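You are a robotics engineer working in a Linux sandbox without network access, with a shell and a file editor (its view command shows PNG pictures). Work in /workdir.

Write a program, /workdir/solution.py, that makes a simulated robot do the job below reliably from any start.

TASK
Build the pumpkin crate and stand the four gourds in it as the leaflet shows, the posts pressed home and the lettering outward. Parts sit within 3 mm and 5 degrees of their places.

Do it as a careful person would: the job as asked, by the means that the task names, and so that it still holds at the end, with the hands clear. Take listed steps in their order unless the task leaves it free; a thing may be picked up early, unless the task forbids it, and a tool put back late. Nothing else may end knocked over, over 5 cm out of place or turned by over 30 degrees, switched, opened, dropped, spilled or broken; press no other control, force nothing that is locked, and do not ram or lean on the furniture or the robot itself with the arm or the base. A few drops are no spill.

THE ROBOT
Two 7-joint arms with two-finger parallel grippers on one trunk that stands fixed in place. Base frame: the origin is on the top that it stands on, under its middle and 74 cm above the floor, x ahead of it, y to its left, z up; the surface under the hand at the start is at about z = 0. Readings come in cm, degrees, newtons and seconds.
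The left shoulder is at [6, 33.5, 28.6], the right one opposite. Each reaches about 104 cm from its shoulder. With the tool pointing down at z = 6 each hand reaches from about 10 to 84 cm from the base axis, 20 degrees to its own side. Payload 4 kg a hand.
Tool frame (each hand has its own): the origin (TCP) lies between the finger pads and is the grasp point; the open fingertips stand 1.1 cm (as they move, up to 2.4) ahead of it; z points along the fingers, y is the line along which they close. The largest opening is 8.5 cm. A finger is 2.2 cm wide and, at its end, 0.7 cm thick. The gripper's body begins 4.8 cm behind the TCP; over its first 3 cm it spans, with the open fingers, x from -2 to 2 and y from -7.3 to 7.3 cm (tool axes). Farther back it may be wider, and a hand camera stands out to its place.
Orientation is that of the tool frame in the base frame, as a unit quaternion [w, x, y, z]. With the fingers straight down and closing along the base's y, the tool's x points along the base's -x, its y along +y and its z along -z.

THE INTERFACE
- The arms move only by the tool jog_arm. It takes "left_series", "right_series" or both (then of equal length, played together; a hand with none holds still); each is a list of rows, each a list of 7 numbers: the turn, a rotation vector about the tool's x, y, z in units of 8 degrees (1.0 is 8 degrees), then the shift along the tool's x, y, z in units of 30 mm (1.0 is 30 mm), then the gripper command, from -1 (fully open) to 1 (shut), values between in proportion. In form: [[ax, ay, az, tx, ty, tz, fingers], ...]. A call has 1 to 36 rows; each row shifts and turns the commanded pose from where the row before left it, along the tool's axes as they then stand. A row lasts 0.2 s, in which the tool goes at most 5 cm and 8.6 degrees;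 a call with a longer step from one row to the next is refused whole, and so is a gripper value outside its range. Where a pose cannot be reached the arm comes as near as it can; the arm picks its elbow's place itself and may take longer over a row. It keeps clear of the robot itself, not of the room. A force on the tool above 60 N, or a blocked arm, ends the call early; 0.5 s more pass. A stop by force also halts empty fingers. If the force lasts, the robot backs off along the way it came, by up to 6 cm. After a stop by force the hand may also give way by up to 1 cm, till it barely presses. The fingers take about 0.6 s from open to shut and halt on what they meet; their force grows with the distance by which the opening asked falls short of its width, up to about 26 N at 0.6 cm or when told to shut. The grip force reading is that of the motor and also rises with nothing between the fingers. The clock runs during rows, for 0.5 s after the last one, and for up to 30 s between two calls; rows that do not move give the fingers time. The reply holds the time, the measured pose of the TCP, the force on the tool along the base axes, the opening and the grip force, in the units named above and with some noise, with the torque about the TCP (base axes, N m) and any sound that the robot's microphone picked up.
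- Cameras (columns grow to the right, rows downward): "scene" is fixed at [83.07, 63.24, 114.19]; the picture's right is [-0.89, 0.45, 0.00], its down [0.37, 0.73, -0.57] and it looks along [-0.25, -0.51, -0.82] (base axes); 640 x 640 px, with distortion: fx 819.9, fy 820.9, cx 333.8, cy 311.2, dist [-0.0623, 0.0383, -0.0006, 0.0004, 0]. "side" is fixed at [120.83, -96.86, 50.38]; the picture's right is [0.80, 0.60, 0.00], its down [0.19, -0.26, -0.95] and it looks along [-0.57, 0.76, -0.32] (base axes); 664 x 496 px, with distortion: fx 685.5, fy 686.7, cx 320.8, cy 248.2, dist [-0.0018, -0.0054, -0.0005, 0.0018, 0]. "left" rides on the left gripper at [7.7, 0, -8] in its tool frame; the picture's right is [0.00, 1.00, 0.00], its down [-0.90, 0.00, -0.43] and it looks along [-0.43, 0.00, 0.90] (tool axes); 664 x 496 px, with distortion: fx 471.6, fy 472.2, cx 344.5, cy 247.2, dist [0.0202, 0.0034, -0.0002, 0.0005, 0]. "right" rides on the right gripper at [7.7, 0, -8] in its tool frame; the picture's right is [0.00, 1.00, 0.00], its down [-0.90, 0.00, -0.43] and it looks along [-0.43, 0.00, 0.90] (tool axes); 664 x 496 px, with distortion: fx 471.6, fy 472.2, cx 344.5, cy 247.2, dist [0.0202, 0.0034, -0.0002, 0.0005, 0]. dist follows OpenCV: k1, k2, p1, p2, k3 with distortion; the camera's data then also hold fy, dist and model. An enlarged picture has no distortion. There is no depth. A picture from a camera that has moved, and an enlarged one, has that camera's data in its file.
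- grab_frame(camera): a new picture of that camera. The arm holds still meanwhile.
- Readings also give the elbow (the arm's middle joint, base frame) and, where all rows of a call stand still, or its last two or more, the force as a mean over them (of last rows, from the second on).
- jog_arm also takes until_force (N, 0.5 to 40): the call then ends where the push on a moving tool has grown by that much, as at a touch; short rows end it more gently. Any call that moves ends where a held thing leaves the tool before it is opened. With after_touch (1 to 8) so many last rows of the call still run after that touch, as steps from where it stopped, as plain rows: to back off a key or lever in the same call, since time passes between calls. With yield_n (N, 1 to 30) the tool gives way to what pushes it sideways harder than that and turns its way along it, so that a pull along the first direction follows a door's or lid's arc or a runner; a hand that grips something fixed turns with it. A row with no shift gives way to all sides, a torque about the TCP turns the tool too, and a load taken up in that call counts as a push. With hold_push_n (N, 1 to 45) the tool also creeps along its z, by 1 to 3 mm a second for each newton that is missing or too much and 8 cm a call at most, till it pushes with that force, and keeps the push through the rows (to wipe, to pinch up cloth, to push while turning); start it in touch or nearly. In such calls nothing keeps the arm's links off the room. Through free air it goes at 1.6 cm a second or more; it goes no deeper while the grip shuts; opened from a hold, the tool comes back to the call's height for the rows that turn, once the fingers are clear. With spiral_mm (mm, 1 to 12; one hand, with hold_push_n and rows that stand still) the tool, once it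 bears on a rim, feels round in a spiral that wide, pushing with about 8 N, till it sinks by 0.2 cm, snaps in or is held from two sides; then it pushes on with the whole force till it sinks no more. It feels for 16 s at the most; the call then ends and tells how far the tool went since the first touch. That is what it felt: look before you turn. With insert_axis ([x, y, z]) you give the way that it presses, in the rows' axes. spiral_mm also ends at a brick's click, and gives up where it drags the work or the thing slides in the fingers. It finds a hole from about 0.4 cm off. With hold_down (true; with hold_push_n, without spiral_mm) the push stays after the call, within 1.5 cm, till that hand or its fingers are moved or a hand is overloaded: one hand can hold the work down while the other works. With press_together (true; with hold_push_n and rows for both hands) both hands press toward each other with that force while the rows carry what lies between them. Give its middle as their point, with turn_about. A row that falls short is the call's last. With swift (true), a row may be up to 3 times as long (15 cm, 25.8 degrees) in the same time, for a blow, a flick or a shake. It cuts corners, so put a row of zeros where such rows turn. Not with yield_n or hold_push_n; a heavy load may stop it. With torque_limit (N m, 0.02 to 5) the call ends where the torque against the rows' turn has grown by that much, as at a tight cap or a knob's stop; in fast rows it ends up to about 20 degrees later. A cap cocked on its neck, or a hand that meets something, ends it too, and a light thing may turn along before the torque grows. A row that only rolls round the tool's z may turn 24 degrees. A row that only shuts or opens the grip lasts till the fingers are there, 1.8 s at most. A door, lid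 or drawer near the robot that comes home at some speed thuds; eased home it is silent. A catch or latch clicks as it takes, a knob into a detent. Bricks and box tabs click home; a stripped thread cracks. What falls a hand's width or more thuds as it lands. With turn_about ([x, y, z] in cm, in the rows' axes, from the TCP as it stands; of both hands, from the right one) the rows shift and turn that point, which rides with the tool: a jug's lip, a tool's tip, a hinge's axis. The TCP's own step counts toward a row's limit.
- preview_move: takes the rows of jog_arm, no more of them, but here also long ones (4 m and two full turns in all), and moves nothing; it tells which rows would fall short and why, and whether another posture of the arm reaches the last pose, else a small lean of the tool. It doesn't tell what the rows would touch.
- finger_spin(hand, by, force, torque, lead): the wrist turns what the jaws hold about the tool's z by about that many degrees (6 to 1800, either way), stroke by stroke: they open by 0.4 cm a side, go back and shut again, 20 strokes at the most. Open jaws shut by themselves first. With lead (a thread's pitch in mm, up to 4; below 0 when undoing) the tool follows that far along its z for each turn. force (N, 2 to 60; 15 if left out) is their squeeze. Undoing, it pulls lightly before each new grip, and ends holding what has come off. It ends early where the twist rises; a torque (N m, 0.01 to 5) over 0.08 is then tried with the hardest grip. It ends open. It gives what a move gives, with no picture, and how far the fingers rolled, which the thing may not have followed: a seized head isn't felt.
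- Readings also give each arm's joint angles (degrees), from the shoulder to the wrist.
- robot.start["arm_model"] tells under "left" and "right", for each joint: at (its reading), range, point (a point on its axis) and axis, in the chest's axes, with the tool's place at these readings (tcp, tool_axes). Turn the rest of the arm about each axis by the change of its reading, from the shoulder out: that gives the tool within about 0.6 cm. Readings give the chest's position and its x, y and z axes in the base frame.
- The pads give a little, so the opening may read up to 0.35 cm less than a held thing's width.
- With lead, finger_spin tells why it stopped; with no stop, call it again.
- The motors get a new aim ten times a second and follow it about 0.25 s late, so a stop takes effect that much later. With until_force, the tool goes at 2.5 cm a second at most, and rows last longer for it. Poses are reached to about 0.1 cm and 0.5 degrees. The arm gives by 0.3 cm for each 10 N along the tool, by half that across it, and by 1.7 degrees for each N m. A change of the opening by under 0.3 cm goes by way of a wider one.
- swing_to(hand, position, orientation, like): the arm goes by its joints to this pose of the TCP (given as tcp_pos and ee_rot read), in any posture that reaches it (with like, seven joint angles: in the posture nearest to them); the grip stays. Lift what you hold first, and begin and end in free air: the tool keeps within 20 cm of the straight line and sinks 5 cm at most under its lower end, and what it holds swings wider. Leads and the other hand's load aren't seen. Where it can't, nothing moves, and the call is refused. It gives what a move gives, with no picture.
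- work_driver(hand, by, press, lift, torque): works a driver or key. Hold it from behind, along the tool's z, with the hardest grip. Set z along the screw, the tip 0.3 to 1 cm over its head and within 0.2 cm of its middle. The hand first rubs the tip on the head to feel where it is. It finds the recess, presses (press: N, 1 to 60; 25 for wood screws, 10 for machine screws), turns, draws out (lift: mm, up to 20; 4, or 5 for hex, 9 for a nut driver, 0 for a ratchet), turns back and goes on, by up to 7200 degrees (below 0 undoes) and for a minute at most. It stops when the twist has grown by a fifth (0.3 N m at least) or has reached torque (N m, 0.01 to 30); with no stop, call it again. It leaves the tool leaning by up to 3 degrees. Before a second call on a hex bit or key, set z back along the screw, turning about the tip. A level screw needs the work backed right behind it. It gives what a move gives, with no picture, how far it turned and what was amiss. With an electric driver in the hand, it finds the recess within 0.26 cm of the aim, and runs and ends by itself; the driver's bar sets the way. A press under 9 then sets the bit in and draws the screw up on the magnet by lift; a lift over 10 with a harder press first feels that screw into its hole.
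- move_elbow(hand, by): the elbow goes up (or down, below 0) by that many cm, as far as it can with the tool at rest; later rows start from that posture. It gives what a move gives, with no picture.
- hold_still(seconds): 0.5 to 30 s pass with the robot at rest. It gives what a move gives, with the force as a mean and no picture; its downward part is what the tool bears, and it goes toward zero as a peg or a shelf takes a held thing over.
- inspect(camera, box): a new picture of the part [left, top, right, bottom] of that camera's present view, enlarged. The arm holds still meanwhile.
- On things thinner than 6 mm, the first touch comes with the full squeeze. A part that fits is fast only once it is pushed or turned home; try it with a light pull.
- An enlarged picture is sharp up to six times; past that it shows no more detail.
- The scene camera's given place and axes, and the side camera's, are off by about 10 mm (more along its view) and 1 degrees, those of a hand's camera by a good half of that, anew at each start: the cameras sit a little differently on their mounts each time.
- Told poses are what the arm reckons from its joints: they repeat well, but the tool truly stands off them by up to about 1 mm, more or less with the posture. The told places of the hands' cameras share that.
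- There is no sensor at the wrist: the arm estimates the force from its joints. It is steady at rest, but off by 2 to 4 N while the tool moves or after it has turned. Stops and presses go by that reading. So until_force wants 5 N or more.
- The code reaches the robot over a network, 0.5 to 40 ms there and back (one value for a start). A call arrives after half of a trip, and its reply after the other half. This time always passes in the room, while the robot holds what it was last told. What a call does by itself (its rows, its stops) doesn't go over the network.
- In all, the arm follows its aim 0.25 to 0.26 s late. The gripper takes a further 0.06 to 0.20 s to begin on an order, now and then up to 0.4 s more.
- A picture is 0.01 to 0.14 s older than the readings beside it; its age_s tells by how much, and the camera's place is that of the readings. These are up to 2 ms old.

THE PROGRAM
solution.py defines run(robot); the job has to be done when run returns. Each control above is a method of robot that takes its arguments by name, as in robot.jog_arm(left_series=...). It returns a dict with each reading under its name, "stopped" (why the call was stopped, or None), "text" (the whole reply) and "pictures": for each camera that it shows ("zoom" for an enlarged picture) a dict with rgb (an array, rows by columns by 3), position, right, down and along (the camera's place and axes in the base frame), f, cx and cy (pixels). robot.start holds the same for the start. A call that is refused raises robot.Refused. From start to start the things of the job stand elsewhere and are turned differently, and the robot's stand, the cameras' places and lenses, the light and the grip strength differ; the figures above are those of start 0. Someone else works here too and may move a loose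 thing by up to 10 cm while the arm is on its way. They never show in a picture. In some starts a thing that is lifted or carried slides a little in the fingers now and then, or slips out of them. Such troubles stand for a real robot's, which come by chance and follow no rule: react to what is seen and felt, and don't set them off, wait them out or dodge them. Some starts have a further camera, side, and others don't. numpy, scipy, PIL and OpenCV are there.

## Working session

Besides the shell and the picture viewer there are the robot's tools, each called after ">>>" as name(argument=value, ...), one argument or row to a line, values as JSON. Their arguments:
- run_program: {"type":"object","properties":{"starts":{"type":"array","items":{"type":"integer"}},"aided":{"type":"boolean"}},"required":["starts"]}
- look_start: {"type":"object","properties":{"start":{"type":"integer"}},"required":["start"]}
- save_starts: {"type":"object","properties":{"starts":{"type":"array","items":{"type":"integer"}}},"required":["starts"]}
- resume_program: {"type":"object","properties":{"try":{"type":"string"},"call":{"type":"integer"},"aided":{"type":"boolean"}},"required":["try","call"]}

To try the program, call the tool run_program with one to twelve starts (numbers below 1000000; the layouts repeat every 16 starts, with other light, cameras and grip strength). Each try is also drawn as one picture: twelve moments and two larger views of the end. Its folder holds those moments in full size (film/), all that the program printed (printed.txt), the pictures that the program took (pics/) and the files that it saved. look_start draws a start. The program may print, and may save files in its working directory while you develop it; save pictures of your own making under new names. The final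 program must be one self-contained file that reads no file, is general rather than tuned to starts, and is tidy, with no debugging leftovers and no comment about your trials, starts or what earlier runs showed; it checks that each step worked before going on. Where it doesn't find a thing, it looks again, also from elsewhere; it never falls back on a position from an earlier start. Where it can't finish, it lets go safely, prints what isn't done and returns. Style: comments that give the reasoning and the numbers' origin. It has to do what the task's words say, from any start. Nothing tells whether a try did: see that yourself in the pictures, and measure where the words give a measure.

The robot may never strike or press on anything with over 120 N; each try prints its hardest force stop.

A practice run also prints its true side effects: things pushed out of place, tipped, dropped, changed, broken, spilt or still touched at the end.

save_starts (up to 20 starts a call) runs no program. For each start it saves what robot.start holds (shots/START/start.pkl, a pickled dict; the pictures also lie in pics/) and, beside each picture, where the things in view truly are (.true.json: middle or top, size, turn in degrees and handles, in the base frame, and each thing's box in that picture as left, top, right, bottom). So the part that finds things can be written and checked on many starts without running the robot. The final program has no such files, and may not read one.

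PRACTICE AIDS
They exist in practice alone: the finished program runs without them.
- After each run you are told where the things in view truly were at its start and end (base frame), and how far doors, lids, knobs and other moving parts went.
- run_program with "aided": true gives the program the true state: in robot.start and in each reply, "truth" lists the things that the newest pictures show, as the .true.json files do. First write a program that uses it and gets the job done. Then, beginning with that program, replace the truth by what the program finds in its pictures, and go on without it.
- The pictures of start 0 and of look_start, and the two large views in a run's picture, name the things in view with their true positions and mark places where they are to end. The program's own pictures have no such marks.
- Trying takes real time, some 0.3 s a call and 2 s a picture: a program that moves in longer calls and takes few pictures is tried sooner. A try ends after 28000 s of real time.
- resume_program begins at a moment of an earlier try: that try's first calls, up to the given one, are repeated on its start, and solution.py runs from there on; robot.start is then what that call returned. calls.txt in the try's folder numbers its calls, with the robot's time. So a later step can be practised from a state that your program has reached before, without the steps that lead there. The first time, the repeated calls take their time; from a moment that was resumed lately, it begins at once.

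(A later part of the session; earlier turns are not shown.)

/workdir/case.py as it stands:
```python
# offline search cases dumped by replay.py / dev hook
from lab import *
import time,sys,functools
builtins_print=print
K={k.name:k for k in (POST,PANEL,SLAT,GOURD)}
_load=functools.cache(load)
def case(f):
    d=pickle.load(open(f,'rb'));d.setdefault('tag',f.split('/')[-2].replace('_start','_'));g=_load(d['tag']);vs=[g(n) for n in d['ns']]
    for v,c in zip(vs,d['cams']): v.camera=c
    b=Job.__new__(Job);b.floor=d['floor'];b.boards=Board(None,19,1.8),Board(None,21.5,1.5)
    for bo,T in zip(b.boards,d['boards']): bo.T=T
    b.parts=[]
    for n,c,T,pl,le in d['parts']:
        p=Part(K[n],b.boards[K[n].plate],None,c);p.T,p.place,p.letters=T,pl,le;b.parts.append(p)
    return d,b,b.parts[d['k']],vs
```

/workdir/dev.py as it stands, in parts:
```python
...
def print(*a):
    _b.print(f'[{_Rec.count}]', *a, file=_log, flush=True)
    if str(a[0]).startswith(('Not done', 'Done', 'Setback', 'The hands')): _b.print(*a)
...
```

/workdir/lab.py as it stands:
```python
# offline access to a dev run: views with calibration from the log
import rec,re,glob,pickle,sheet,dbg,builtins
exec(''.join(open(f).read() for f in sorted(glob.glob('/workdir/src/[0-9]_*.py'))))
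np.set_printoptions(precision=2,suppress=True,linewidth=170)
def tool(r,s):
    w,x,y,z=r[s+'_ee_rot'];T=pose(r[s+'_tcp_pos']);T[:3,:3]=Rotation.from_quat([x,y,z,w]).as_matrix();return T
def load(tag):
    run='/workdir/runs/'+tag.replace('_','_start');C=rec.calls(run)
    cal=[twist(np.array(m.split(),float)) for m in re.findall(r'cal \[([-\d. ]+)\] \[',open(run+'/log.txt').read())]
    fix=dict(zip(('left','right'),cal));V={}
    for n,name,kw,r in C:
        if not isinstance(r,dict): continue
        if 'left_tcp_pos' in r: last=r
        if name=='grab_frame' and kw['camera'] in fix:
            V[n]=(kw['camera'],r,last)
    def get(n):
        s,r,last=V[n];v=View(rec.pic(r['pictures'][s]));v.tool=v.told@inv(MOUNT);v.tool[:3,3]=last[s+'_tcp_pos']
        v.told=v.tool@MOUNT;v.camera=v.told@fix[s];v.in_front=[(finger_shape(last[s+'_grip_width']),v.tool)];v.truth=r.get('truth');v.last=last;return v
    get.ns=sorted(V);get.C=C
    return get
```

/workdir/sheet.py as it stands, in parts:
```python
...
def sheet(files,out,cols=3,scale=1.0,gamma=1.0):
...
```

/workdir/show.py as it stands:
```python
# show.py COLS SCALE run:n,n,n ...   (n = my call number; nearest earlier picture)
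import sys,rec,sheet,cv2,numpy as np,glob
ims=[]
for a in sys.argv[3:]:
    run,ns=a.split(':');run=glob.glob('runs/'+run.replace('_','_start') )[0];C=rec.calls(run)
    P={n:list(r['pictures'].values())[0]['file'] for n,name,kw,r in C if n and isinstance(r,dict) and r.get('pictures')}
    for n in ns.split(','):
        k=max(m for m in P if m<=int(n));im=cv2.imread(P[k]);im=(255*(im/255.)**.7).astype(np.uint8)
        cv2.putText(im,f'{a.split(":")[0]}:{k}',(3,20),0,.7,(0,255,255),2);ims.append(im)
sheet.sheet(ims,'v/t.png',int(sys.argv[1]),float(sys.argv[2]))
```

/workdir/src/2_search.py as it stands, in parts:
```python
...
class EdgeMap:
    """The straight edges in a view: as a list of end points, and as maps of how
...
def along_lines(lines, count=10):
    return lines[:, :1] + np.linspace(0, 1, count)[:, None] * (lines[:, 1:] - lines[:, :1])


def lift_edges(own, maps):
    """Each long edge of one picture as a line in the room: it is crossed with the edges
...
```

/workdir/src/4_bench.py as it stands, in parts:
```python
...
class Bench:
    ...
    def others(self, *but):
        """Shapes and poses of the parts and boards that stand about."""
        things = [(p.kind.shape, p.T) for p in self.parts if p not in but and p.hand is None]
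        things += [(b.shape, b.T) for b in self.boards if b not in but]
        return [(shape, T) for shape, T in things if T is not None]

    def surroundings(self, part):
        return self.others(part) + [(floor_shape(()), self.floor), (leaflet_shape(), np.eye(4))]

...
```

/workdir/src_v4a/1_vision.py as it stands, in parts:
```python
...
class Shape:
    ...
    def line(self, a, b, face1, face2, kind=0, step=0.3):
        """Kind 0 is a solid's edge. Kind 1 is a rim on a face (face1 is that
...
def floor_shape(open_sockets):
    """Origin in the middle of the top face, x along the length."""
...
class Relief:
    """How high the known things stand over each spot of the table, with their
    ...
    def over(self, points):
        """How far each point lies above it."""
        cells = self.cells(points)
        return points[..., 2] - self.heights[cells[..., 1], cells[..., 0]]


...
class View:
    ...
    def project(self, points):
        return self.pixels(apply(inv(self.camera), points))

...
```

>>> run_program(
  starts=[4,5,6,7],
  aided=true,
)

```text
start 4: the program ran to its end; ended at 1866 s after 835 calls; force stops 0; side effects: none; picture: runs/016_start4/film.png
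truly, at the start (base frame, cm): crate floor middle [39.2, 4.6, 0.9], turned 90.0 degrees; plain slat middle [59.9, -25.8, 2.0], turned 91.0 degrees; lettered slat middle [49.9, -25.9, 2.0], turned 91.0 degrees; crate end panel middle [39.9, -26.1, 3.5], turned 91.0 degrees; plain slat middle [54.9, -25.9, 2.0], turned 91.0 degrees; lettered slat middle [44.9, -26.0, 2.0], turned 91.0 degrees; crate end panel middle [34.9, -26.1, 3.5], turned 91.0 degrees; resin gourd middle [46.8, 25.0, 6.0], turned 102.0 degrees; resin gourd middle [44.9, 33.9, 6.0], turned 172.0 degrees; resin gourd middle [38.5, 23.3, 6.0], turned -118.0 degrees; resin gourd middle [36.6, 32.1, 6.0], turned -48.0 degrees; grooved corner post middle [61.0, 28.1, 4.6], turned 102.0 degrees; grooved corner post middle [59.1, 36.9, 4.6], turned 102.0 degrees; grooved corner post middle [54.6, 26.8, 4.6], turned 102.0 degrees; grooved corner post middle [52.7, 35.6, 4.6], turned 102.0 degrees; crate post board middle [48.3, 30.0, 0.9], turned 102.0 degrees
truly, at the end (base frame, cm): crate floor middle [39.1, 5.0, 0.9], turned 90.0 degrees; plain slat middle [33.4, 5.0, 3.3], turned -90.0 degrees; lettered slat middle [33.3, 5.0, 6.3], turned -89.0 degrees; crate end panel middle [39.1, 14.9, 4.8], turned -179.0 degrees; plain slat middle [44.9, 5.1, 3.3], turned 90.0 degrees; lettered slat middle [44.9, 5.1, 6.3], turned 90.0 degrees; crate end panel middle [39.2, -4.8, 4.8], turned 1.0 degrees; resin gourd middle [49.4, 16.8, 2.3], turned -108.0 degrees; resin gourd middle [41.8, 0.8, 5.5], turned -43.0 degrees; resin gourd middle [38.5, 23.3, 6.0], turned -118.0 degrees; resin gourd middle [36.6, 32.1, 6.0], turned -48.0 degrees; grooved corner post middle [44.8, 14.9, 4.6], turned 91.0 degrees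; grooved corner post middle [33.2, 14.8, 4.6], turned 91.0 degrees; grooved corner post middle [45.0, -4.7, 4.6], turned 91.0 degrees; grooved corner post middle [33.4, -4.8, 4.6], turned 91.0 degrees; crate post board middle [48.3, 30.0, 0.9], turned 102.0 degrees
Setback: the left arm was dropped on purpose
Setback: the right arm was dropped on purpose
Setback: the right arm was dropped on purpose
Setback: the left arm was dropped on purpose
Setback: the orange gourd is not where it was
Setback: the orange gourd lies where the fingers can't get at it
Setback: the orange gourd lies where the fingers can't get at it
Setback: the orange gourd lies where the fingers can't get at it
Setback: the orange gourd lies where the fingers can't get at it
Setback: the orange gourd lies where the fingers can't get at it
Setback: the orange gourd lies where the fingers can't get at it
Not done: the orange gourd could not be put in. Not in place: orange gourd, orange gourd, green gourd.

start 5: the program ran to its end; ended at 1738 s after 821 calls; force stops 0; side effects: none; picture: runs/016_start5/film.png
truly, at the start (base frame, cm): crate floor middle [44.8, -0.6, 0.9], turned 91.0 degrees; plain slat middle [63.5, -28.3, 2.0], turned 94.0 degrees; lettered slat middle [53.6, -29.1, 2.0], turned 94.0 degrees; crate end panel middle [43.6, -29.8, 3.5], turned 94.0 degrees; plain slat middle [58.5, -28.7, 2.0], turned 94.0 degrees; lettered slat middle [48.6, -29.4, 2.0], turned 94.0 degrees; crate end panel middle [38.6, -30.2, 3.5], turned 94.0 degrees; resin gourd middle [50.2, 20.0, 6.0], turned 93.0 degrees; resin gourd middle [49.7, 29.1, 6.0], turned 163.0 degrees; resin gourd middle [41.7, 19.7, 6.0], turned -127.0 degrees; resin gourd middle [41.2,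 28.6, 6.0], turned -57.0 degrees; grooved corner post middle [64.6, 20.9, 4.6], turned 93.0 degrees; grooved corner post middle [64.1, 29.9, 4.6], turned 93.0 degrees; grooved corner post middle [58.1, 20.5, 4.6], turned 93.0 degrees; grooved corner post middle [57.6, 29.5, 4.6], turned 93.0 degrees; crate leaflet middle [18.7, -0.4, 13.3], turned 97.0 degrees
truly, at the end (base frame, cm): crate floor middle [44.7, -0.1, 0.9], turned 91.0 degrees; plain slat middle [38.9, -0.2, 3.3], turned 91.0 degrees; lettered slat middle [38.9, -0.2, 6.3], turned -89.0 degrees; crate end panel middle [44.7, 9.7, 4.8], turned 1.0 degrees; plain slat middle [50.6, 0.0, 3.3], turned 90.0 degrees; lettered slat middle [50.5, -0.1, 6.3], turned 91.0 degrees; crate end panel middle [44.9, -10.0, 4.8], turned -179.0 degrees; resin gourd middle [42.0, -4.5, 5.5], turned 102.0 degrees; resin gourd middle [47.4, -4.4, 5.5], turned 10.0 degrees; resin gourd middle [42.0, 4.1, 5.5], turned -127.0 degrees; resin gourd middle [47.3, 4.2, 5.5], turned -56.0 degrees; grooved corner post middle [50.4, 9.7, 4.6], turned 91.0 degrees; grooved corner post middle [38.8, 9.6, 4.6], turned 90.0 degrees; grooved corner post middle [50.6, -9.9, 4.6], turned 90.0 degrees; grooved corner post middle [39.0, -10.0, 4.6], turned 90.0 degrees; slotted slat board middle [51.1, -29.2, 0.8], turned 94.0 degrees
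Setback: the left arm was dropped on purpose
Setback: the right arm was dropped on purpose
Setback: the right arm was dropped on purpose
Setback: the fingers met something on the way to the slat
Setback: the left arm was dropped on purpose
Done: the crate is built and the gourds stand in it.

start 6: the program ran to its end; ended at 2380 s after 763 calls; force stops 0; side effects: none; picture: runs/016_start6/film.png
truly, at the start (base frame, cm): crate floor middle [42.7, -1.3, 0.9], turned 99.0 degrees; plain slat middle [58.1, -30.0, 2.0], turned 86.0 degrees; lettered slat middle [48.2, -29.3, 2.0], turned 86.0 degrees; crate end panel middle [38.2, -28.6, 3.5], turned 86.0 degrees; plain slat middle [53.2, -29.6, 2.0], turned 86.0 degrees; lettered slat middle [43.2, -28.9, 2.0], turned 86.0 degrees; crate end panel middle [33.2, -28.2, 3.5], turned 86.0 degrees; resin gourd middle [43.7, 20.2, 6.0], turned 98.0 degrees; resin gourd middle [42.4, 29.2, 6.0], turned 168.0 degrees; resin gourd middle [35.3, 19.1, 6.0], turned -122.0 degrees; resin gourd middle [33.9, 28.0, 6.0], turned -52.0 degrees; grooved corner post middle [58.0, 22.4, 4.6], turned 98.0 degrees; grooved corner post middle [56.7, 31.3, 4.6], turned 98.0 degrees; grooved corner post middle [51.6, 21.4, 4.6], turned 98.0 degrees; grooved corner post middle [50.3, 30.3, 4.6], turned 98.0 degrees; crate post board middle [45.5, 25.1, 0.9], turned 98.0 degrees
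truly, at the end (base frame, cm): crate floor middle [42.6, -1.4, 0.9], turned 99.0 degrees; plain slat middle [58.2, -30.0, 2.0], turned 86.0 degrees; lettered slat middle [48.2, -29.3, 2.0], turned 86.0 degrees; crate end panel middle [41.1, 8.3, 4.8], turned -171.0 degrees; plain slat middle [53.2, -29.6, 2.0], turned 86.0 degrees; lettered slat middle [43.3, -28.9, 2.0], turned 86.0 degrees; crate end panel middle [37.3, -14.1, 3.8], turned 114.0 degrees; resin gourd middle [43.7, 20.2, 6.0], turned 98.0 degrees; resin gourd middle [42.4, 29.2, 6.0], turned 168.0 degrees; resin gourd middle [35.3, 19.1, 6.0], turned -122.0 degrees; resin gourd middle [33.9, 27.9, 6.0], turned -52.0 degrees; grooved corner post middle [46.8, 9.2, 4.6], turned 99.0 degrees; grooved corner post middle [35.3, 7.3, 4.6], turned 99.0 degrees; grooved corner post middle [49.9, -10.1, 4.6], turned 99.0 degrees; grooved corner post middle [38.5, -12.0, 4.6], turned 99.0 degrees; slotted slat board middle [45.8, -29.1, 0.8], turned 86.0 degrees
Setback: the left arm was dropped on purpose
Setback: the right arm was dropped on purpose
Setback: the end panel was not found
Setback: the end panel was not found
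Setback: the end panel was not found
Setback: the end panel was not found
Setback: the end panel was not found
Setback: the end panel was not found
Not done: the end panel could not be put in. Not in place: end panel, slat, slat, teal slat, teal slat, orange gourd, orange gourd, green gourd, green gourd.

start 7: the program ran to its end; ended at 473 s after 187 calls; force stops 0; side effects: none; picture: runs/016_start7/film.png
truly, at the start (base frame, cm): crate floor middle [47.3, -1.7, 0.9], turned 57.0 degrees; plain slat middle [64.0, -30.9, 2.0], turned 92.0 degrees; lettered slat middle [54.0, -31.3, 2.0], turned 92.0 degrees; crate end panel middle [44.0, -31.6, 3.5], turned 92.0 degrees; plain slat middle [59.0, -31.1, 2.0], turned 92.0 degrees; lettered slat middle [49.0, -31.4, 2.0], turned 92.0 degrees; crate end panel middle [39.0, -31.7, 3.5], turned 92.0 degrees; resin gourd middle [48.7, 20.0, 6.0], turned 84.0 degrees; resin gourd middle [49.7, 29.0, 6.0], turned 154.0 degrees; resin gourd middle [40.3, 21.0, 6.0], turned -136.0 degrees; resin gourd middle [41.2, 29.9, 6.0], turned -66.0 degrees; grooved corner post middle [63.2, 18.6, 4.6], turned 84.0 degrees; grooved corner post middle [64.1, 27.6, 4.6], turned 84.0 degrees; grooved corner post middle [56.7, 19.3, 4.6], turned 84.0 degrees; grooved corner post middle [57.6, 28.2, 4.6], turned 84.0 degrees; crate post board middle [51.7, 24.3, 0.9], turned 84.0 degrees
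truly, at the end (base frame, cm): crate floor middle [47.3, -1.7, 0.9], turned 57.0 degrees; plain slat middle [64.0, -30.9, 2.0], turned 92.0 degrees; lettered slat middle [54.0, -31.3, 2.0], turned 92.0 degrees; crate end panel middle [44.0, -31.6, 3.5], turned 92.0 degrees; plain slat middle [59.0, -31.1, 2.0], turned 92.0 degrees; lettered slat middle [49.0, -31.4, 2.0], turned 92.0 degrees; crate end panel middle [39.0, -31.7, 3.5], turned 92.0 degrees; resin gourd middle [48.7, 20.1, 6.0], turned 84.0 degrees; resin gourd middle [49.7, 29.0, 6.0], turned 154.0 degrees; resin gourd middle [40.3, 21.0, 6.0], turned -136.0 degrees; resin gourd middle [41.2, 29.9, 6.0], turned -66.0 degrees; grooved corner post middle [63.2, 18.6, 4.6], turned 84.0 degrees; grooved corner post middle [64.1, 27.6, 4.6], turned 84.0 degrees; grooved corner post middle [48.7, -17.0, 1.1], turned -92.0 degrees; grooved corner post middle [57.6, 28.2, 4.6], turned 84.0 degrees; slotted slat board middle [51.5, -31.3, 0.8], turned 92.0 degrees
Setback: the left arm was dropped on purpose
Setback: the post lies where the fingers can't get at it
Setback: the post lies where the fingers can't get at it
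Setback: the post lies where the fingers can't get at it
Setback: the post lies where the fingers can't get at it
Setback: the post lies where the fingers can't get at it
Setback: the post lies where the fingers can't get at it
Not done: the post could not be put in. Not in place: post, post, post, post, end panel, end panel, slat, slat, teal slat, teal slat, orange gourd, orange gourd, green gourd, green gourd.
```

```bash
cd /workdir && cat > lg.sh <<'E'
#!/bin/sh
# lg.sh tag pattern lines : the log from the first line that matches
sed 's/np.float64(\([^)]*\))/\1/g' runs/$(echo $1 | sed s/_/_start/)/log.txt | awk "/$2/{f=1} f" | grep -v -e 'slid' -e 'swing' -e ' crate \[' -e lettering -e ' board ' -e ' off ' -e align | cut -c1-190 | head -$3
E
chmod +x lg.sh; ./lg.sh 016_7 DROPPED 12; echo; ./lg.sh 016_6 'right arm was dropped' 24; echo;  ./lg.sh 016_4 GOURD 34; echo; ./lg.sh 016_5 'right arm was dropped' 75 | grep -v -e seen -e 'in hand' -e lower
```

```text
[53]    DROPPED [ 46.62 -12.96  12.27]
[53] Setback: the left arm was dropped on purpose
[75]    TRUTH miss [-1.24  0.01 -0.04] tilt 90
[75]    LOCATE post [ 46.68 -13.     9.75] at [ 48.06 -17.01   1.06] tilt 90 0.78 645
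[75]    evidence [(0.18, 0.0), (0.82, -0.0)]
[76]    ways 0
[76] Setback: the post lies where the fingers can't get at it
[96]    TRUTH miss [-0.06 -0.02 -0.03] tilt 90
[96]    LOCATE post [ 48.06 -17.01   1.06] at [ 48.04 -17.     1.07] tilt 90 0.82 579
[96]    evidence [(0.83, -0.0), (0.19, 0.0)]
[97]    ways 0
[97] Setback: the post lies where the fingers can't get at it

[261] Setback: the right arm was dropped on purpose
[284]    TRUTH miss [-3.48 -9.06 -4.62] tilt 0
[284]    LOCATE end panel [ 37.34 -13.47  13.67] at [37.62 -0.76  0.18] tilt 86 0.0 0
[297]    TRUTH miss [  8.26 -14.19  -1.81] tilt 11
[297]    LOCATE end panel [ 33.18 -28.23   0.5 ] at [ 45.56 -28.29   1.99] tilt 88 0.49 130
[311]    TRUTH miss [ 17.49 -16.03   0.25] tilt 11
[311]    LOCATE end panel [ 42 -32   0] at [ 54.79 -30.13   4.05] tilt 43 0.52 168
[323]    TRUTH miss [  7.36 -15.3   -2.07] tilt 11
[323]    LOCATE end panel [ 58 -10   0] at [ 44.66 -29.4    1.73] tilt 100 0.54 83
[334]    TRUTH miss [-0.26 -1.15 -3.14] tilt 0
[334]    LOCATE end panel [42 12  0] at [40.84  7.15  1.66] tilt 76 0.31 92
[346]    TRUTH miss [  4.81 -22.93  -2.63] tilt 11
[346]    LOCATE end panel [ 58 -32   0] at [ 42.11 -37.03   1.17] tilt 75 0.38 117
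[357]    TRUTH miss [ 6.18 -6.13 -2.23] tilt 0
[357]    LOCATE end panel [58 12  0] at [47.28  2.17  2.57] tilt 115 0.36 203
[357] Setback: the end panel was not found
[378]    TRUTH miss [  3.11 -13.65  -1.68] tilt 11
[378]    LOCATE end panel [ 37.34 -13.47  13.67] at [ 40.41 -27.75   2.12] tilt 128 0.38 171
[389]    TRUTH miss [ 17.55 -16.22   0.2 ] tilt 11
[389]    LOCATE end panel [ 42 -32   0] at [ 54.85 -30.32   4.  ] tilt 45 0.54 173
[401]    TRUTH miss [ 22.97 -14.94  -0.2 ] tilt 11
[401]    LOCATE end panel [ 58 -10   0] at [ 60.27 -29.04   3.6 ] tilt 51 0.22 119
[412]    TRUTH miss [-0.9  -1.23 -3.27] tilt 0
[412]    LOCATE end panel [42 12  0] at [40.2   7.07  1.53] tilt 79 0.38 101

[592] GOURD green gourd [-4.3 -2.7]
[595]    fit gourd [-0.04 -0.05  0.    0.    0.   -0.  ] 0.58 35
[595]    room [0.6, 0.6, 0.6, 0, 0.6, 0, 0]
[598]    fit gourd [ 0.05 -0.01  0.    0.    0.   -0.  ] 0.77 30
[599]    grip 4.79 [ 0.7 -0.5 -0.1]
[603]    DROPPED [46.79 24.8  16.7 ]
[603] Setback: the left arm was dropped on purpose
[624]    TRUTH miss [ 0.06 -0.01  0.09] tilt 93
[624]    LOCATE green gourd [46.9  24.79 15.64] at [42.64 42.55  2.34] tilt 86 0.59 130
[635]    TRUTH miss [0.03 0.01 0.06] tilt 93
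[635]    LOCATE green gourd [42.64 42.55  2.34] at [42.63 42.56  2.38] tilt 92 0.52 126
[635]    evidence [(0.59, -0.03), (0.18, 0.03)]
[636]    ways 24
[636]    TAKE 0.56 [0.   0.   3.52] lean 70 4.7 tool [42.63 42.68  2.38] [89.55 -0.   21.56  0.  ] 0.6
[643]    at [ 0.02 -0.02  0.16  0.15 -0.04 -0.06] [-0.2 -1.3  1.3] None
[644]    grip 4.79 [ 0.2 -1.3  7.7]
[655]    ASIDE [45.35 44.39  0.07] 0.2 0.07123937498527111 4.79 [-0.3 -0.3  0.6]
[676]    TRUTH miss [ 0.1  -0.02 -0.05] tilt 0
[676]    LOCATE green gourd [45.36 44.38  3.47] at [45.35 44.5   3.41] tilt 5 0.61 146
[676]    evidence [(0.62, 1.0), (0.68, -1.0)]
[677]    room [0.6, 0.6, 0.6, 0.6, 0.6, 0.6, 0.6]
[677] GOURD green gourd [-4.3 -2.7]
[680]    fit gourd [ 0.05 -0.    0.    0.    0.    0.  ] 0.6 36
[680]    room [0.6, 0.6, 0.6, 0.6, 0.6, 0.6, 0.6]
[683]    fit gourd [ 0.09 -0.04  0.    0.    0.    0.  ] 0.79 31
[684]    grip 4.83 [-0.9 -1.1  0.4]
[694]     lower [-0.09 -0.02  1.92 -0.11  0.   -0.33] [-0.5  0.5  0. ] False 
[695]     lower [-0.01 -0.04 -0.07 -0.11  0.   -0.22] [ 1.   0.6 -0.3] True 
[698]    fit gourd [-0.1 -0.   0.   0.   0.   0. ] 0.77 33
[698] GOURD orange gourd [-4.3  2.7]
[701]    gourd moved orange [47.03 25.24] [50.  18.   1.8]
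[701]    fit gourd [-0.14 -0.54  0.    0.    0.    0.  ] 0.22 13
[701] Setback: the orange gourd is not where it was
[723]    TRUTH miss [-1.54  0.77  0.  ] tilt 105

[217] Setback: the right arm was dropped on purpose
[239]    TRUTH miss [ 0.07 -0.03 -0.02] tilt 0
[239]    LOCATE end panel [ 43.62 -29.79  13.67] at [ 43.57 -29.73   3.48] tilt 0 0.84 262
[239]    evidence [(0.8, 1.0), (0.74, -1.0)]
[240]    room [0]
[240]    ways 36
[240]    TAKE -0.19 [0.  0.  4.4] lean 0 0.6 tool [ 43.57 -29.73   4.88] [94.14 -0.   -0.05  0.  ] 0.1
[246]    at [ 0.    0.03  0.11 -0.01  0.12 -0.32] [-0.6 -0.5  0.5] None
[247]    grip 0.6 [-0.7  0.   0.5]
[254]    ASIDE [ 45.02 -29.79   1.48] 0.0 -0.023544150466733527 0.6 [-1.  -2.1 -0.3]
[276]    TRUTH miss [ 0.    0.01 -0.02] tilt 0
[276]    LOCATE end panel [ 45.02 -29.79   4.48] at [ 45.   -29.79   4.48] tilt 0 0.88 632
[276]    evidence [(0.91, 1.0), (0.21, -1.0)]
[277]    room [0.6]
[277] WALL end panel [9.8 0.  0. ]
[282]    fit end panel [-0.    0.03  0.    0.    0.    0.06] 0.86 203
[282]    watch -30 -40 [57.05 24.62 25.13]
[286]    fit end panel [-0.   -0.01  0.    0.    0.    0.1 ] 0.82 74
[287]    grip 0.6 [ 1.9 -1.  -1.5]
[312]     seated [-0.01 -0.04]
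[312] WALL end panel [-9.8 -0.   0. ]
[317]    fit end panel [-0.08  0.03  0.    0.    0.   -0.16] 0.92 147
[317]    watch -30 -40 [57.43  5.04 25.13]
[321]    fit end panel [-0.   -0.03  0.    0.    0.    0.37] 0.82 33
[322]    grip 0.6 [-0.3 -0.9  0.9]
[346]     seated [ 0.01 -0.01]
[346] WALL slat [0.  5.8 0. ]
[351]    fit slat [ 0.01  0.1   0.    0.    0.   -0.04] 0.95 138
[351]    watch -30 -40 [54.34 14.77 25.13]
[355]    fit slat [-0.   -0.01  0.    0.    0.    0.06] 0.95 72
[356]    grip 0.6 [-1.3 -0.3 -1.2]
[380]     seated [-0.02 -0.05]
[380] WALL slat [ 0.  -5.8  0. ]
[385]    fit slat [-0.    0.12  0.    0.    0.   -0.05] 0.74 107
[385]    watch -30 -40 [60.18 14.91 25.13]
[389]    fit slat [ 0.   -0.05  0.    0.    0.    0.04] 0.84 64
[390]    grip 0.6 [-1.1 -0.6  1. ]
[394]    DROPPED [ 57.66 -15.04  14.1 ]
[394] Setback: the right arm was dropped on purpose
[418]    TRUTH miss [ 0.01 -0.02 -0.03] tilt 89
[418]    LOCATE slat [ 57.65 -15.03  12.1 ] at [ 56.41 -16.32   1.57] tilt 91 0.88 486
[418]    evidence [(0, -0.02), (0, 0.02)]
[419]    ways 8
[419]    TAKE -0.0 [ 2.  -1.4  1.5] lean 90 3 tool [ 56.11 -14.16   2.68] [98.7   0.01  7.99  0.  ] 0.6
[427]    at [-0.08  0.03 -1.25  0.13 -0.3  -0.  ] [0.7 1.4 1.3] None
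```

```bash
cd /workdir && ./lg.sh 016_4 'orange gourd is not' 10; ./lg.sh 016_5 '^.427' 14; python show.py 3 0.7 016_7:66 016_6:275,279,284 016_4:714 016_5:409
```

```text
[701] Setback: the orange gourd is not where it was
[723]    TRUTH miss [-1.54  0.77  0.  ] tilt 105
[723]    LOCATE orange gourd [50.  18.   5.2] at [48.52 17.22  2.23] tilt 85 0.66 150
[723]    evidence [(0.35, 0.09), (0.35, -0.09)]
[724]    ways 0
[724] Setback: the orange gourd lies where the fingers can't get at it
[744]    TRUTH miss [-1.52  0.83 -0.13] tilt 105
[744]    LOCATE orange gourd [48.52 17.22  2.23] at [48.54 17.27  2.15] tilt 88 0.64 141
[744]    evidence [(0.49, 0.03), (0.3, -0.03)]
[745]    ways 0
[427]    at [-0.08  0.03 -1.25  0.13 -0.3  -0.  ] [0.7 1.4 1.3] None
[427] Setback: the fingers met something on the way to the slat
[448]    TRUTH miss [ 0.02 -0.01 -0.04] tilt 90
[448]    LOCATE slat [ 56.41 -16.32   1.57] at [56.82 -9.21  1.06] tilt 89 0.85 637
[448]    evidence [(0, 0.01), (0, -0.01)]
[449]    ways 8
[449]    TAKE 0.95 [-6.   1.4  1.5] lean 90 3 tool [ 57.52 -15.02   2.97] [97.08 -0.    4.97  0.  ] 0.6
[456]    at [ 0.02  0.01 -0.14 -0.19  0.09 -0.22] [ 1.3  3.6 -0.7] None
[457]    grip 3.0 [ 0.7  3.6 -1. ]
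[460]    TURN 1.0 -90.0 [ 57.09 -15.99  25.54] [110.    -0.    -0.09   0.  ]
[466]    grip 0.6 [ 0.9 -0.5 -0.5]
[476]    fit slat [ 0.    0.02  0.   -0.    0.    0.14] 0.97 74
[477]    grip 0.6 [-0.7 -0.9  0.9]
[486]    ASIDE [ 60.07 -28.66   1.5 ] 0.1 0.002890444831153971 0.6 [-3.9  0.6 -1.3]
```

View /workdir/v/t.png

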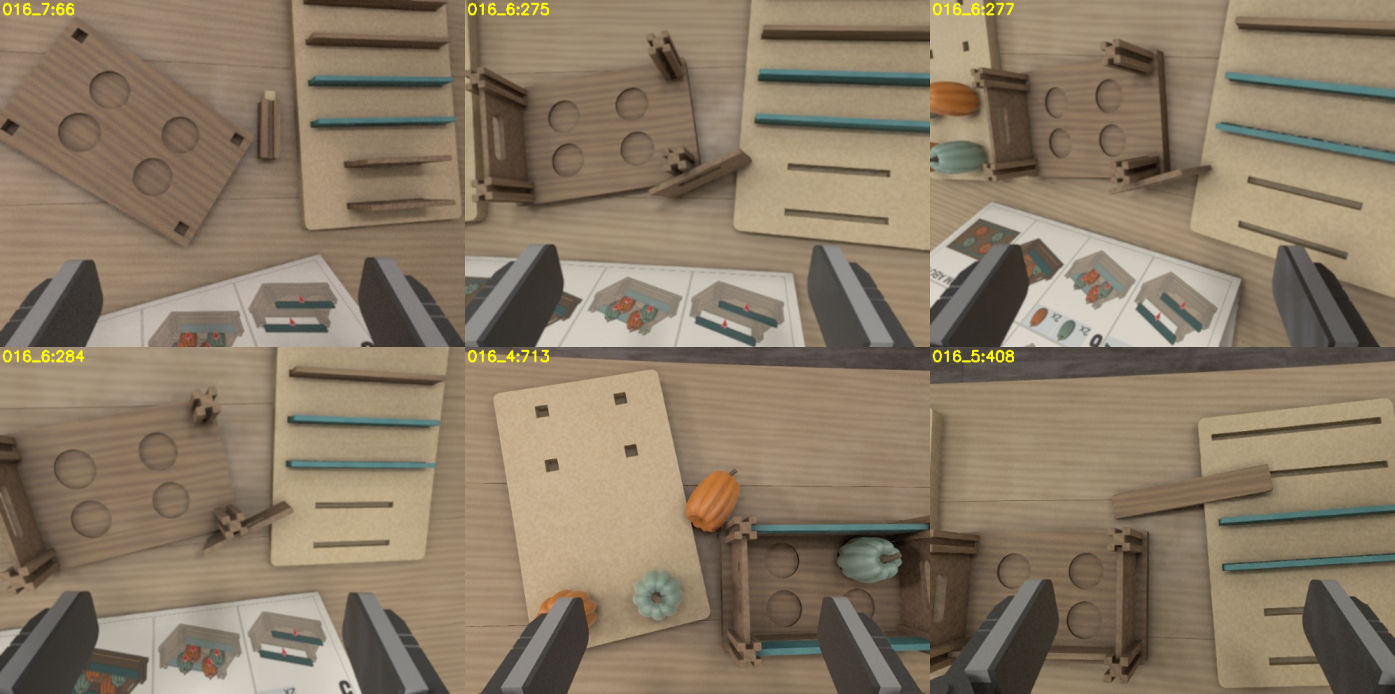

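```bash
cd /workdir && cat > t15.py <<'E'
from case import *
f=sys.argv[1]
d,b,part,vs=case(f);kind=part.kind;rel=Relief(b.surroundings(part),.3);oth=b.others(part)+[(floor_shape(()),b.floor)]
tr=[t for t in vs[0].truth if kind.name in t['name']];builtins.print(tr)
maps=[EdgeMap(v) for v in vs];lifted=[lift_edges(o,maps) for o in maps];ims=[]
for own,(numbers,lines,support) in zip(maps,lifted):
    known=(rel.over(along_lines(lines))<.3).mean(1)>.7
    im=cv2.resize((255*(own.view.rgb[...,::-1]/255)**.7).astype(np.uint8),None,fx=2,fy=2)
    for k,e in enumerate(own.ends):
        j=np.flatnonzero(numbers==k);c=(128,128,128)
        if len(j): c=(255,0,0) if known[j[0]] else (0,255,0) if support[j[0]]>.8 else (0,0,255)
        cv2.line(im,tuple((e[0]*2).astype(int)),tuple((e[1]*2).astype(int)),c,1)
    c=(own.view.project(np.array(eval(sys.argv[2]),float))*2).astype(int);ims.append(im[max(c[1]-170,0):c[1]+170,max(c[0]-230,0):c[0]+230])
    for l,s,k in zip(lines,support,known):
        if np.linalg.norm(l.mean(0)-eval(sys.argv[2]))<7 and s>.8 and not k: builtins.print(l[0],l[1],round(s,2))
sheet.sheet(ims,'v/t.png',3,1)
E
ls runs/016_start6/case*; python t15.py runs/016_start6/case284.pkl '(37.3,-14.1,3.8)'
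```

```text
runs/016_start6/case135.pkl
runs/016_start6/case147.pkl
runs/016_start6/case159.pkl
runs/016_start6/case170.pkl
runs/016_start6/case181.pkl
runs/016_start6/case191.pkl
runs/016_start6/case284.pkl
runs/016_start6/case297.pkl
runs/016_start6/case311.pkl
runs/016_start6/case323.pkl
runs/016_start6/case334.pkl
runs/016_start6/case346.pkl
runs/016_start6/case357.pkl
runs/016_start6/case378.pkl
runs/016_start6/case389.pkl
runs/016_start6/case401.pkl
runs/016_start6/case412.pkl
runs/016_start6/case424.pkl
runs/016_start6/case435.pkl
runs/016_start6/case456.pkl
runs/016_start6/case467.pkl
runs/016_start6/case479.pkl
runs/016_start6/case490.pkl
runs/016_start6/case502.pkl
runs/016_start6/case513.pkl
runs/016_start6/case534.pkl
runs/016_start6/case545.pkl
runs/016_start6/case557.pkl
runs/016_start6/case568.pkl
runs/016_start6/case578.pkl
runs/016_start6/case590.pkl
runs/016_start6/case601.pkl
runs/016_start6/case622.pkl
runs/016_start6/case633.pkl
runs/016_start6/case645.pkl
runs/016_start6/case657.pkl
runs/016_start6/case668.pkl
runs/016_start6/case679.pkl
runs/016_start6/case700.pkl
runs/016_start6/case711.pkl
runs/016_start6/case723.pkl
runs/016_start6/case734.pkl
runs/016_start6/case746.pkl
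runs/016_start6/case757.pkl
[{'name': 'crate end panel', 'centre': [41.1, 8.3, 4.8], 'size': [10.4, 0.6, 6.0], 'yaw': -171.0, 'tilt': 0, 'foot_top_z': [1.8, 7.8]}, {'name': 'crate end panel', 'centre': [37.3, -14.1, 3.8], 'size': [10.4, 0.6, 6.0], 'yaw': 114.0, 'tilt': 11, 'foot_top_z': [0.0, 7.7]}]
[ 37.06 -11.52   6.95] [36.97 -9.32  9.53] 1.2
[ 37.65 -14.65  12.95] [ 38.66 -16.1    8.1 ] 1.03
[ 44.15 -16.19   8.36] [ 40.47 -16.36   6.95] 0.82
[ 37.12 -15.46   8.51] [ 37.75 -16.35   5.1 ] 0.94
[ 33.45 -13.48   8.46] [ 33.36 -12.16   9.02] 1.05
[ 37.21 -14.17   4.31] [ 35.95 -10.44   4.49] 1.27
[ 37.06 -11.86   8.11] [ 37.11 -11.08  11.99] 0.95
[36.94 -7.58  6.42] [37.06 -8.74  6.89] 1.06
[ 35.34 -10.94   4.89] [ 35.7  -13.63   6.03] 0.93
[ 36.58 -11.86  11.27] [ 37.1  -13.31   4.63] 0.92
[ 38.15 -15.15   2.19] [ 38.81 -17.29   1.63] 1.14
[ 33.38 -13.71   8.57] [ 33.52 -11.24   8.8 ] 1.05
[ 41.68 -11.81   4.35] [41.89 -8.72  3.54] 0.9
[37.78 -8.57  6.97] [ 37.91 -10.4    6.74] 1.5
[42.73 -8.59  4.11] [ 43.24 -12.28   4.22] 0.92
[ 43.21 -12.39   3.5 ] [42.61 -7.99  3.51] 0.88
[41.93 -8.77  2.83] [ 42.02 -12.63   2.39] 0.98
[38.02 -8.73  8.01] [ 38.22 -11.34   7.76] 0.98
[ 34.05 -13.61  -0.05] [ 34.25 -11.84   0.84] 1.54
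[ 37.   -14.57  11.93] [ 37.41 -15.79   7.38] 1.22
[ 36.1  -10.89   4.47] [ 37.12 -13.9    4.32] 1.21
[ 34.15 -14.01  -0.11] [ 34.27 -11.82   0.95] 1.53
[41.47 -8.27  5.54] [ 41.48 -10.02   5.92] 0.95
[ 41.75 -10.78   4.08] [41.91 -8.41  3.46] 1.08
[ 33.34 -15.19   7.13] [ 33.38 -13.59   6.7 ] 0.85
[ 37.67 -16.97   4.24] [ 36.67 -13.47  15.69] 0.85
[37.75 -8.14  7.02] [ 37.91 -10.5    6.73] 1.32
[ 36.46 -14.45  11.31] [ 36.85 -15.95   6.09] 0.92
[ 36.78 -14.69   7.51] [ 36.85 -12.65   7.78] 1.03
[ 34.07 -15.37  -0.07] [ 34.3  -11.33   1.05] 1.2
[41.91 -8.05  2.91] [ 41.99 -11.56   2.51] 1.13
[ 41.54 -10.63   4.44] [41.58 -9.18  4.16] 1.0
[ 41.7  -12.25   4.37] [ 41.62 -10.66   4.29] 0.9
```

View /workdir/v/t.png

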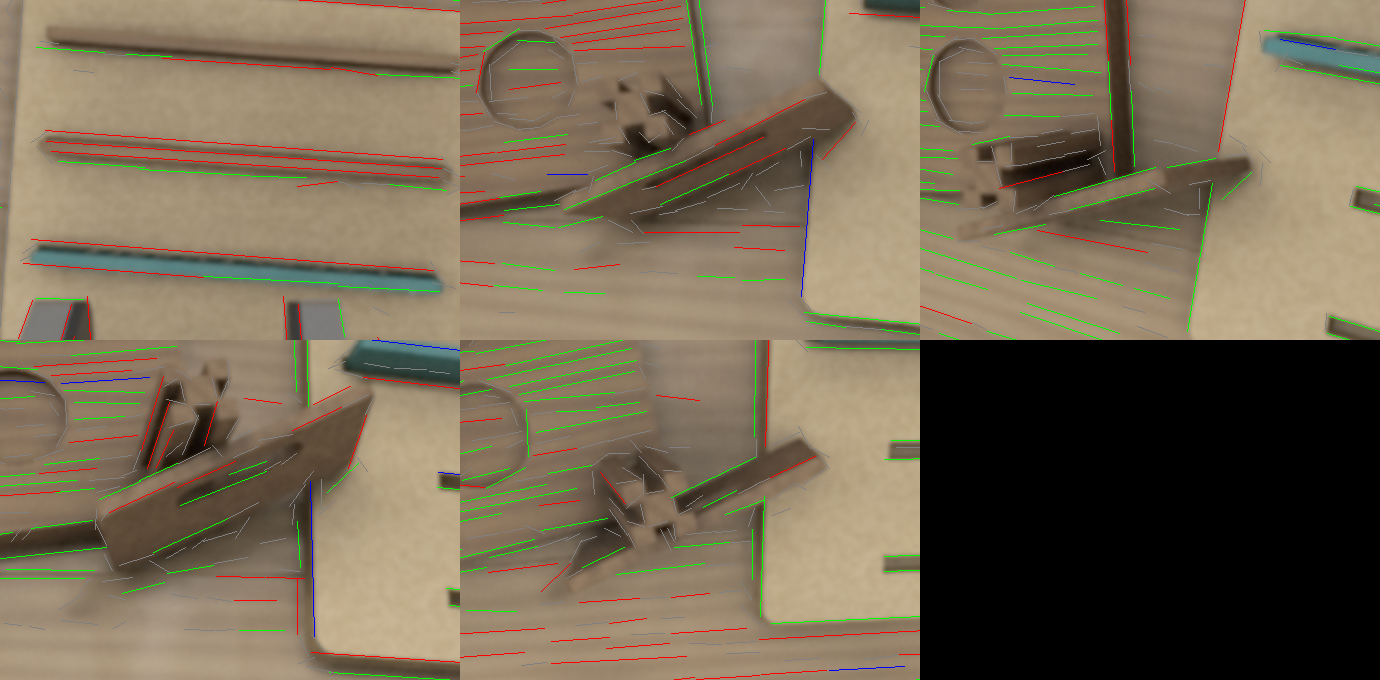

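```bash
cd /workdir; ls; wc -l src/*.py; cat build.sh; cat drop.py; cat dev.py
```

```text
__pycache__
build.sh
case.py
cases
dbg.py
dev.py
drop.py
e1.py
e2.py
e3.py
e4.py
e5.py
e6.py
e7.py
ed.py
finder.py
held.py
jn.py
lab.py
lg.sh
lib0.py
margins.py
moved.py
pics
rec.py
replay.py
runs
sheet.py
shots
show.py
snd.py
solution.py
src
src_v2
src_v3
src_v3b
src_v4a
start0
t1.py
t10.py
t11.py
t12.py
t13.py
t14.py
t15.py
t2.py
t3.py
t4.py
t5.py
t6.py
t7.py
t8.py
t9.py
v
   665 src/1_vision.py
   183 src/2_search.py
   227 src/3_arm.py
   441 src/4_bench.py
   590 src/5_job.py
  2106 total
#!/bin/sh
cd /workdir
if [ "$1" = final ]; then cat src/[0-9]_*.py | grep -v '#D$' > solution.py; else cat src/[0-9]_*.py "$@" dev.py > solution.py; fi
python -m py_compile solution.py && wc -l solution.py


# ---- dev only: drop parts on purpose, at a random moment while they are carried
import random as _rnd
_drop = dict(plan={}, job=None)
_init = Bench.__init__
def _init_drop(self, robot):
    _init(self, robot); _drop['job'] = self
    _rnd.seed(repr(robot.start['left_tcp_pos']) + repr(robot.start['pictures']['scene']['position']))
    steps = [_rnd.choice(range(4)), _rnd.choice((4, 5)), _rnd.choice(range(6, 10)), _rnd.choice(range(10, 14))]
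    _drop['plan'] = {k: _rnd.randrange(2, 38) for k in steps}; print('   plan', _drop['plan'])
Bench.__init__ = _init_drop
_play = Arm.play
def _play_drop(self, rows, goal, **options):
    job = _drop['job']; step = len(job.placed())
    if step in _drop['plan'] and any(p.hand is self for p in job.parts):
        for k, row in enumerate(rows):
            _drop['plan'][step] -= any(row[:6])
            if _drop['plan'][step] < 0:
                del _drop['plan'][step]
                wide = 1 - (self.opening + 1.0) / 4.25
                rows = [list(r) for r in rows[:k + 3]] + [[0.0] * 7] * 2
                rows = rows[:k] + [r[:6] + [wide] for r in rows[k:]]
                _play(self, rows, None, **options)
                _play(self, self.still(1), None)
                self.stopped, self.aim = 'dropped on purpose', self.T
                print('   DROPPED', self.T[:3, 3])
                return False
    return _play(self, rows, goal, **options)
Arm.play = _play_drop


# ---- dev only
import pickle as _pk, time as _tm
class _Rec:
    count = 0; frames = []
    def __init__(s, robot):
        s._r = robot; s.start = robot.start; s.Refused = robot.Refused; s.n = 0
        s.f = open('calls.pkl', 'wb'); s._save('start', {}, robot.start)
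    def _save(s, name, kw, r):
        if isinstance(r, dict):
            r = dict(r)
            if r.get('pictures'):
                r['pictures'] = {c: {k: v for k, v in p.items() if k != 'rgb'} for c, p in r['pictures'].items()}
        _pk.dump((s.n, name, kw, r), s.f); s.f.flush(); _Rec.frames += [s.n] * (name == 'grab_frame'); _Rec.count = s.n; s.n += 1
    def __getattr__(s, name):
        def call(**kw):
            try:
                r = getattr(s._r, name)(**kw)
            except s.Refused as e:
                s._save(name, kw, 'REFUSED ' + str(e)); raise
            s._save(name, kw, r); s.last = r
            return r
        return call
np.set_printoptions(precision=2, suppress=True, linewidth=170)
_run = run
def run(robot):
    t = _tm.time()
    try: _run(_Rec(robot))
    except Exception:
        import traceback; print(traceback.format_exc()); _b.print(traceback.format_exc()[-600:])
    finally: print('real time', round(_tm.time() - t))
import builtins as _b
_log = open('log.txt', 'w')
def print(*a):
    _b.print(f'[{_Rec.count}]', *a, file=_log, flush=True)
    if str(a[0]).startswith(('Not done', 'Done', 'Setback', 'The hands')): _b.print(*a)
import os as _os
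def _hook(fn, orig):
    def hook(self, part, views, x, relief):
        found = orig(self, part, views, x, relief)
        _pk.dump(dict(fn=fn, ns=_Rec.frames[-5:], cams=[v.camera for v in views], floor=self.floor, boards=[b.T for b in self.boards],
                      parts=[(p.kind.name, p.colour, p.T, p.place, p.letters) for p in self.parts], k=self.parts.index(part), x=x,
                      found=(found.T, found.share, found.count)), open(f'case{_Rec.count:03d}.pkl', 'wb'))
        truth = [t for t in self.left.robot.last.get('truth') or [] if part.kind.name in t['name']]
        if truth:
            c = apply(found.T, (0, 0, (part.kind.top - part.kind.below) / 2)); t = min(truth, key=lambda t: np.linalg.norm(t['centre'] - c))
            print('   TRUTH miss', c - t['centre'], 'tilt', t.get('tilt'))
        return found
    return hook
for _fn in ('find_wooden', 'find_gourd'): setattr(Bench, _fn, _hook(_fn, getattr(Bench, _fn)))
```

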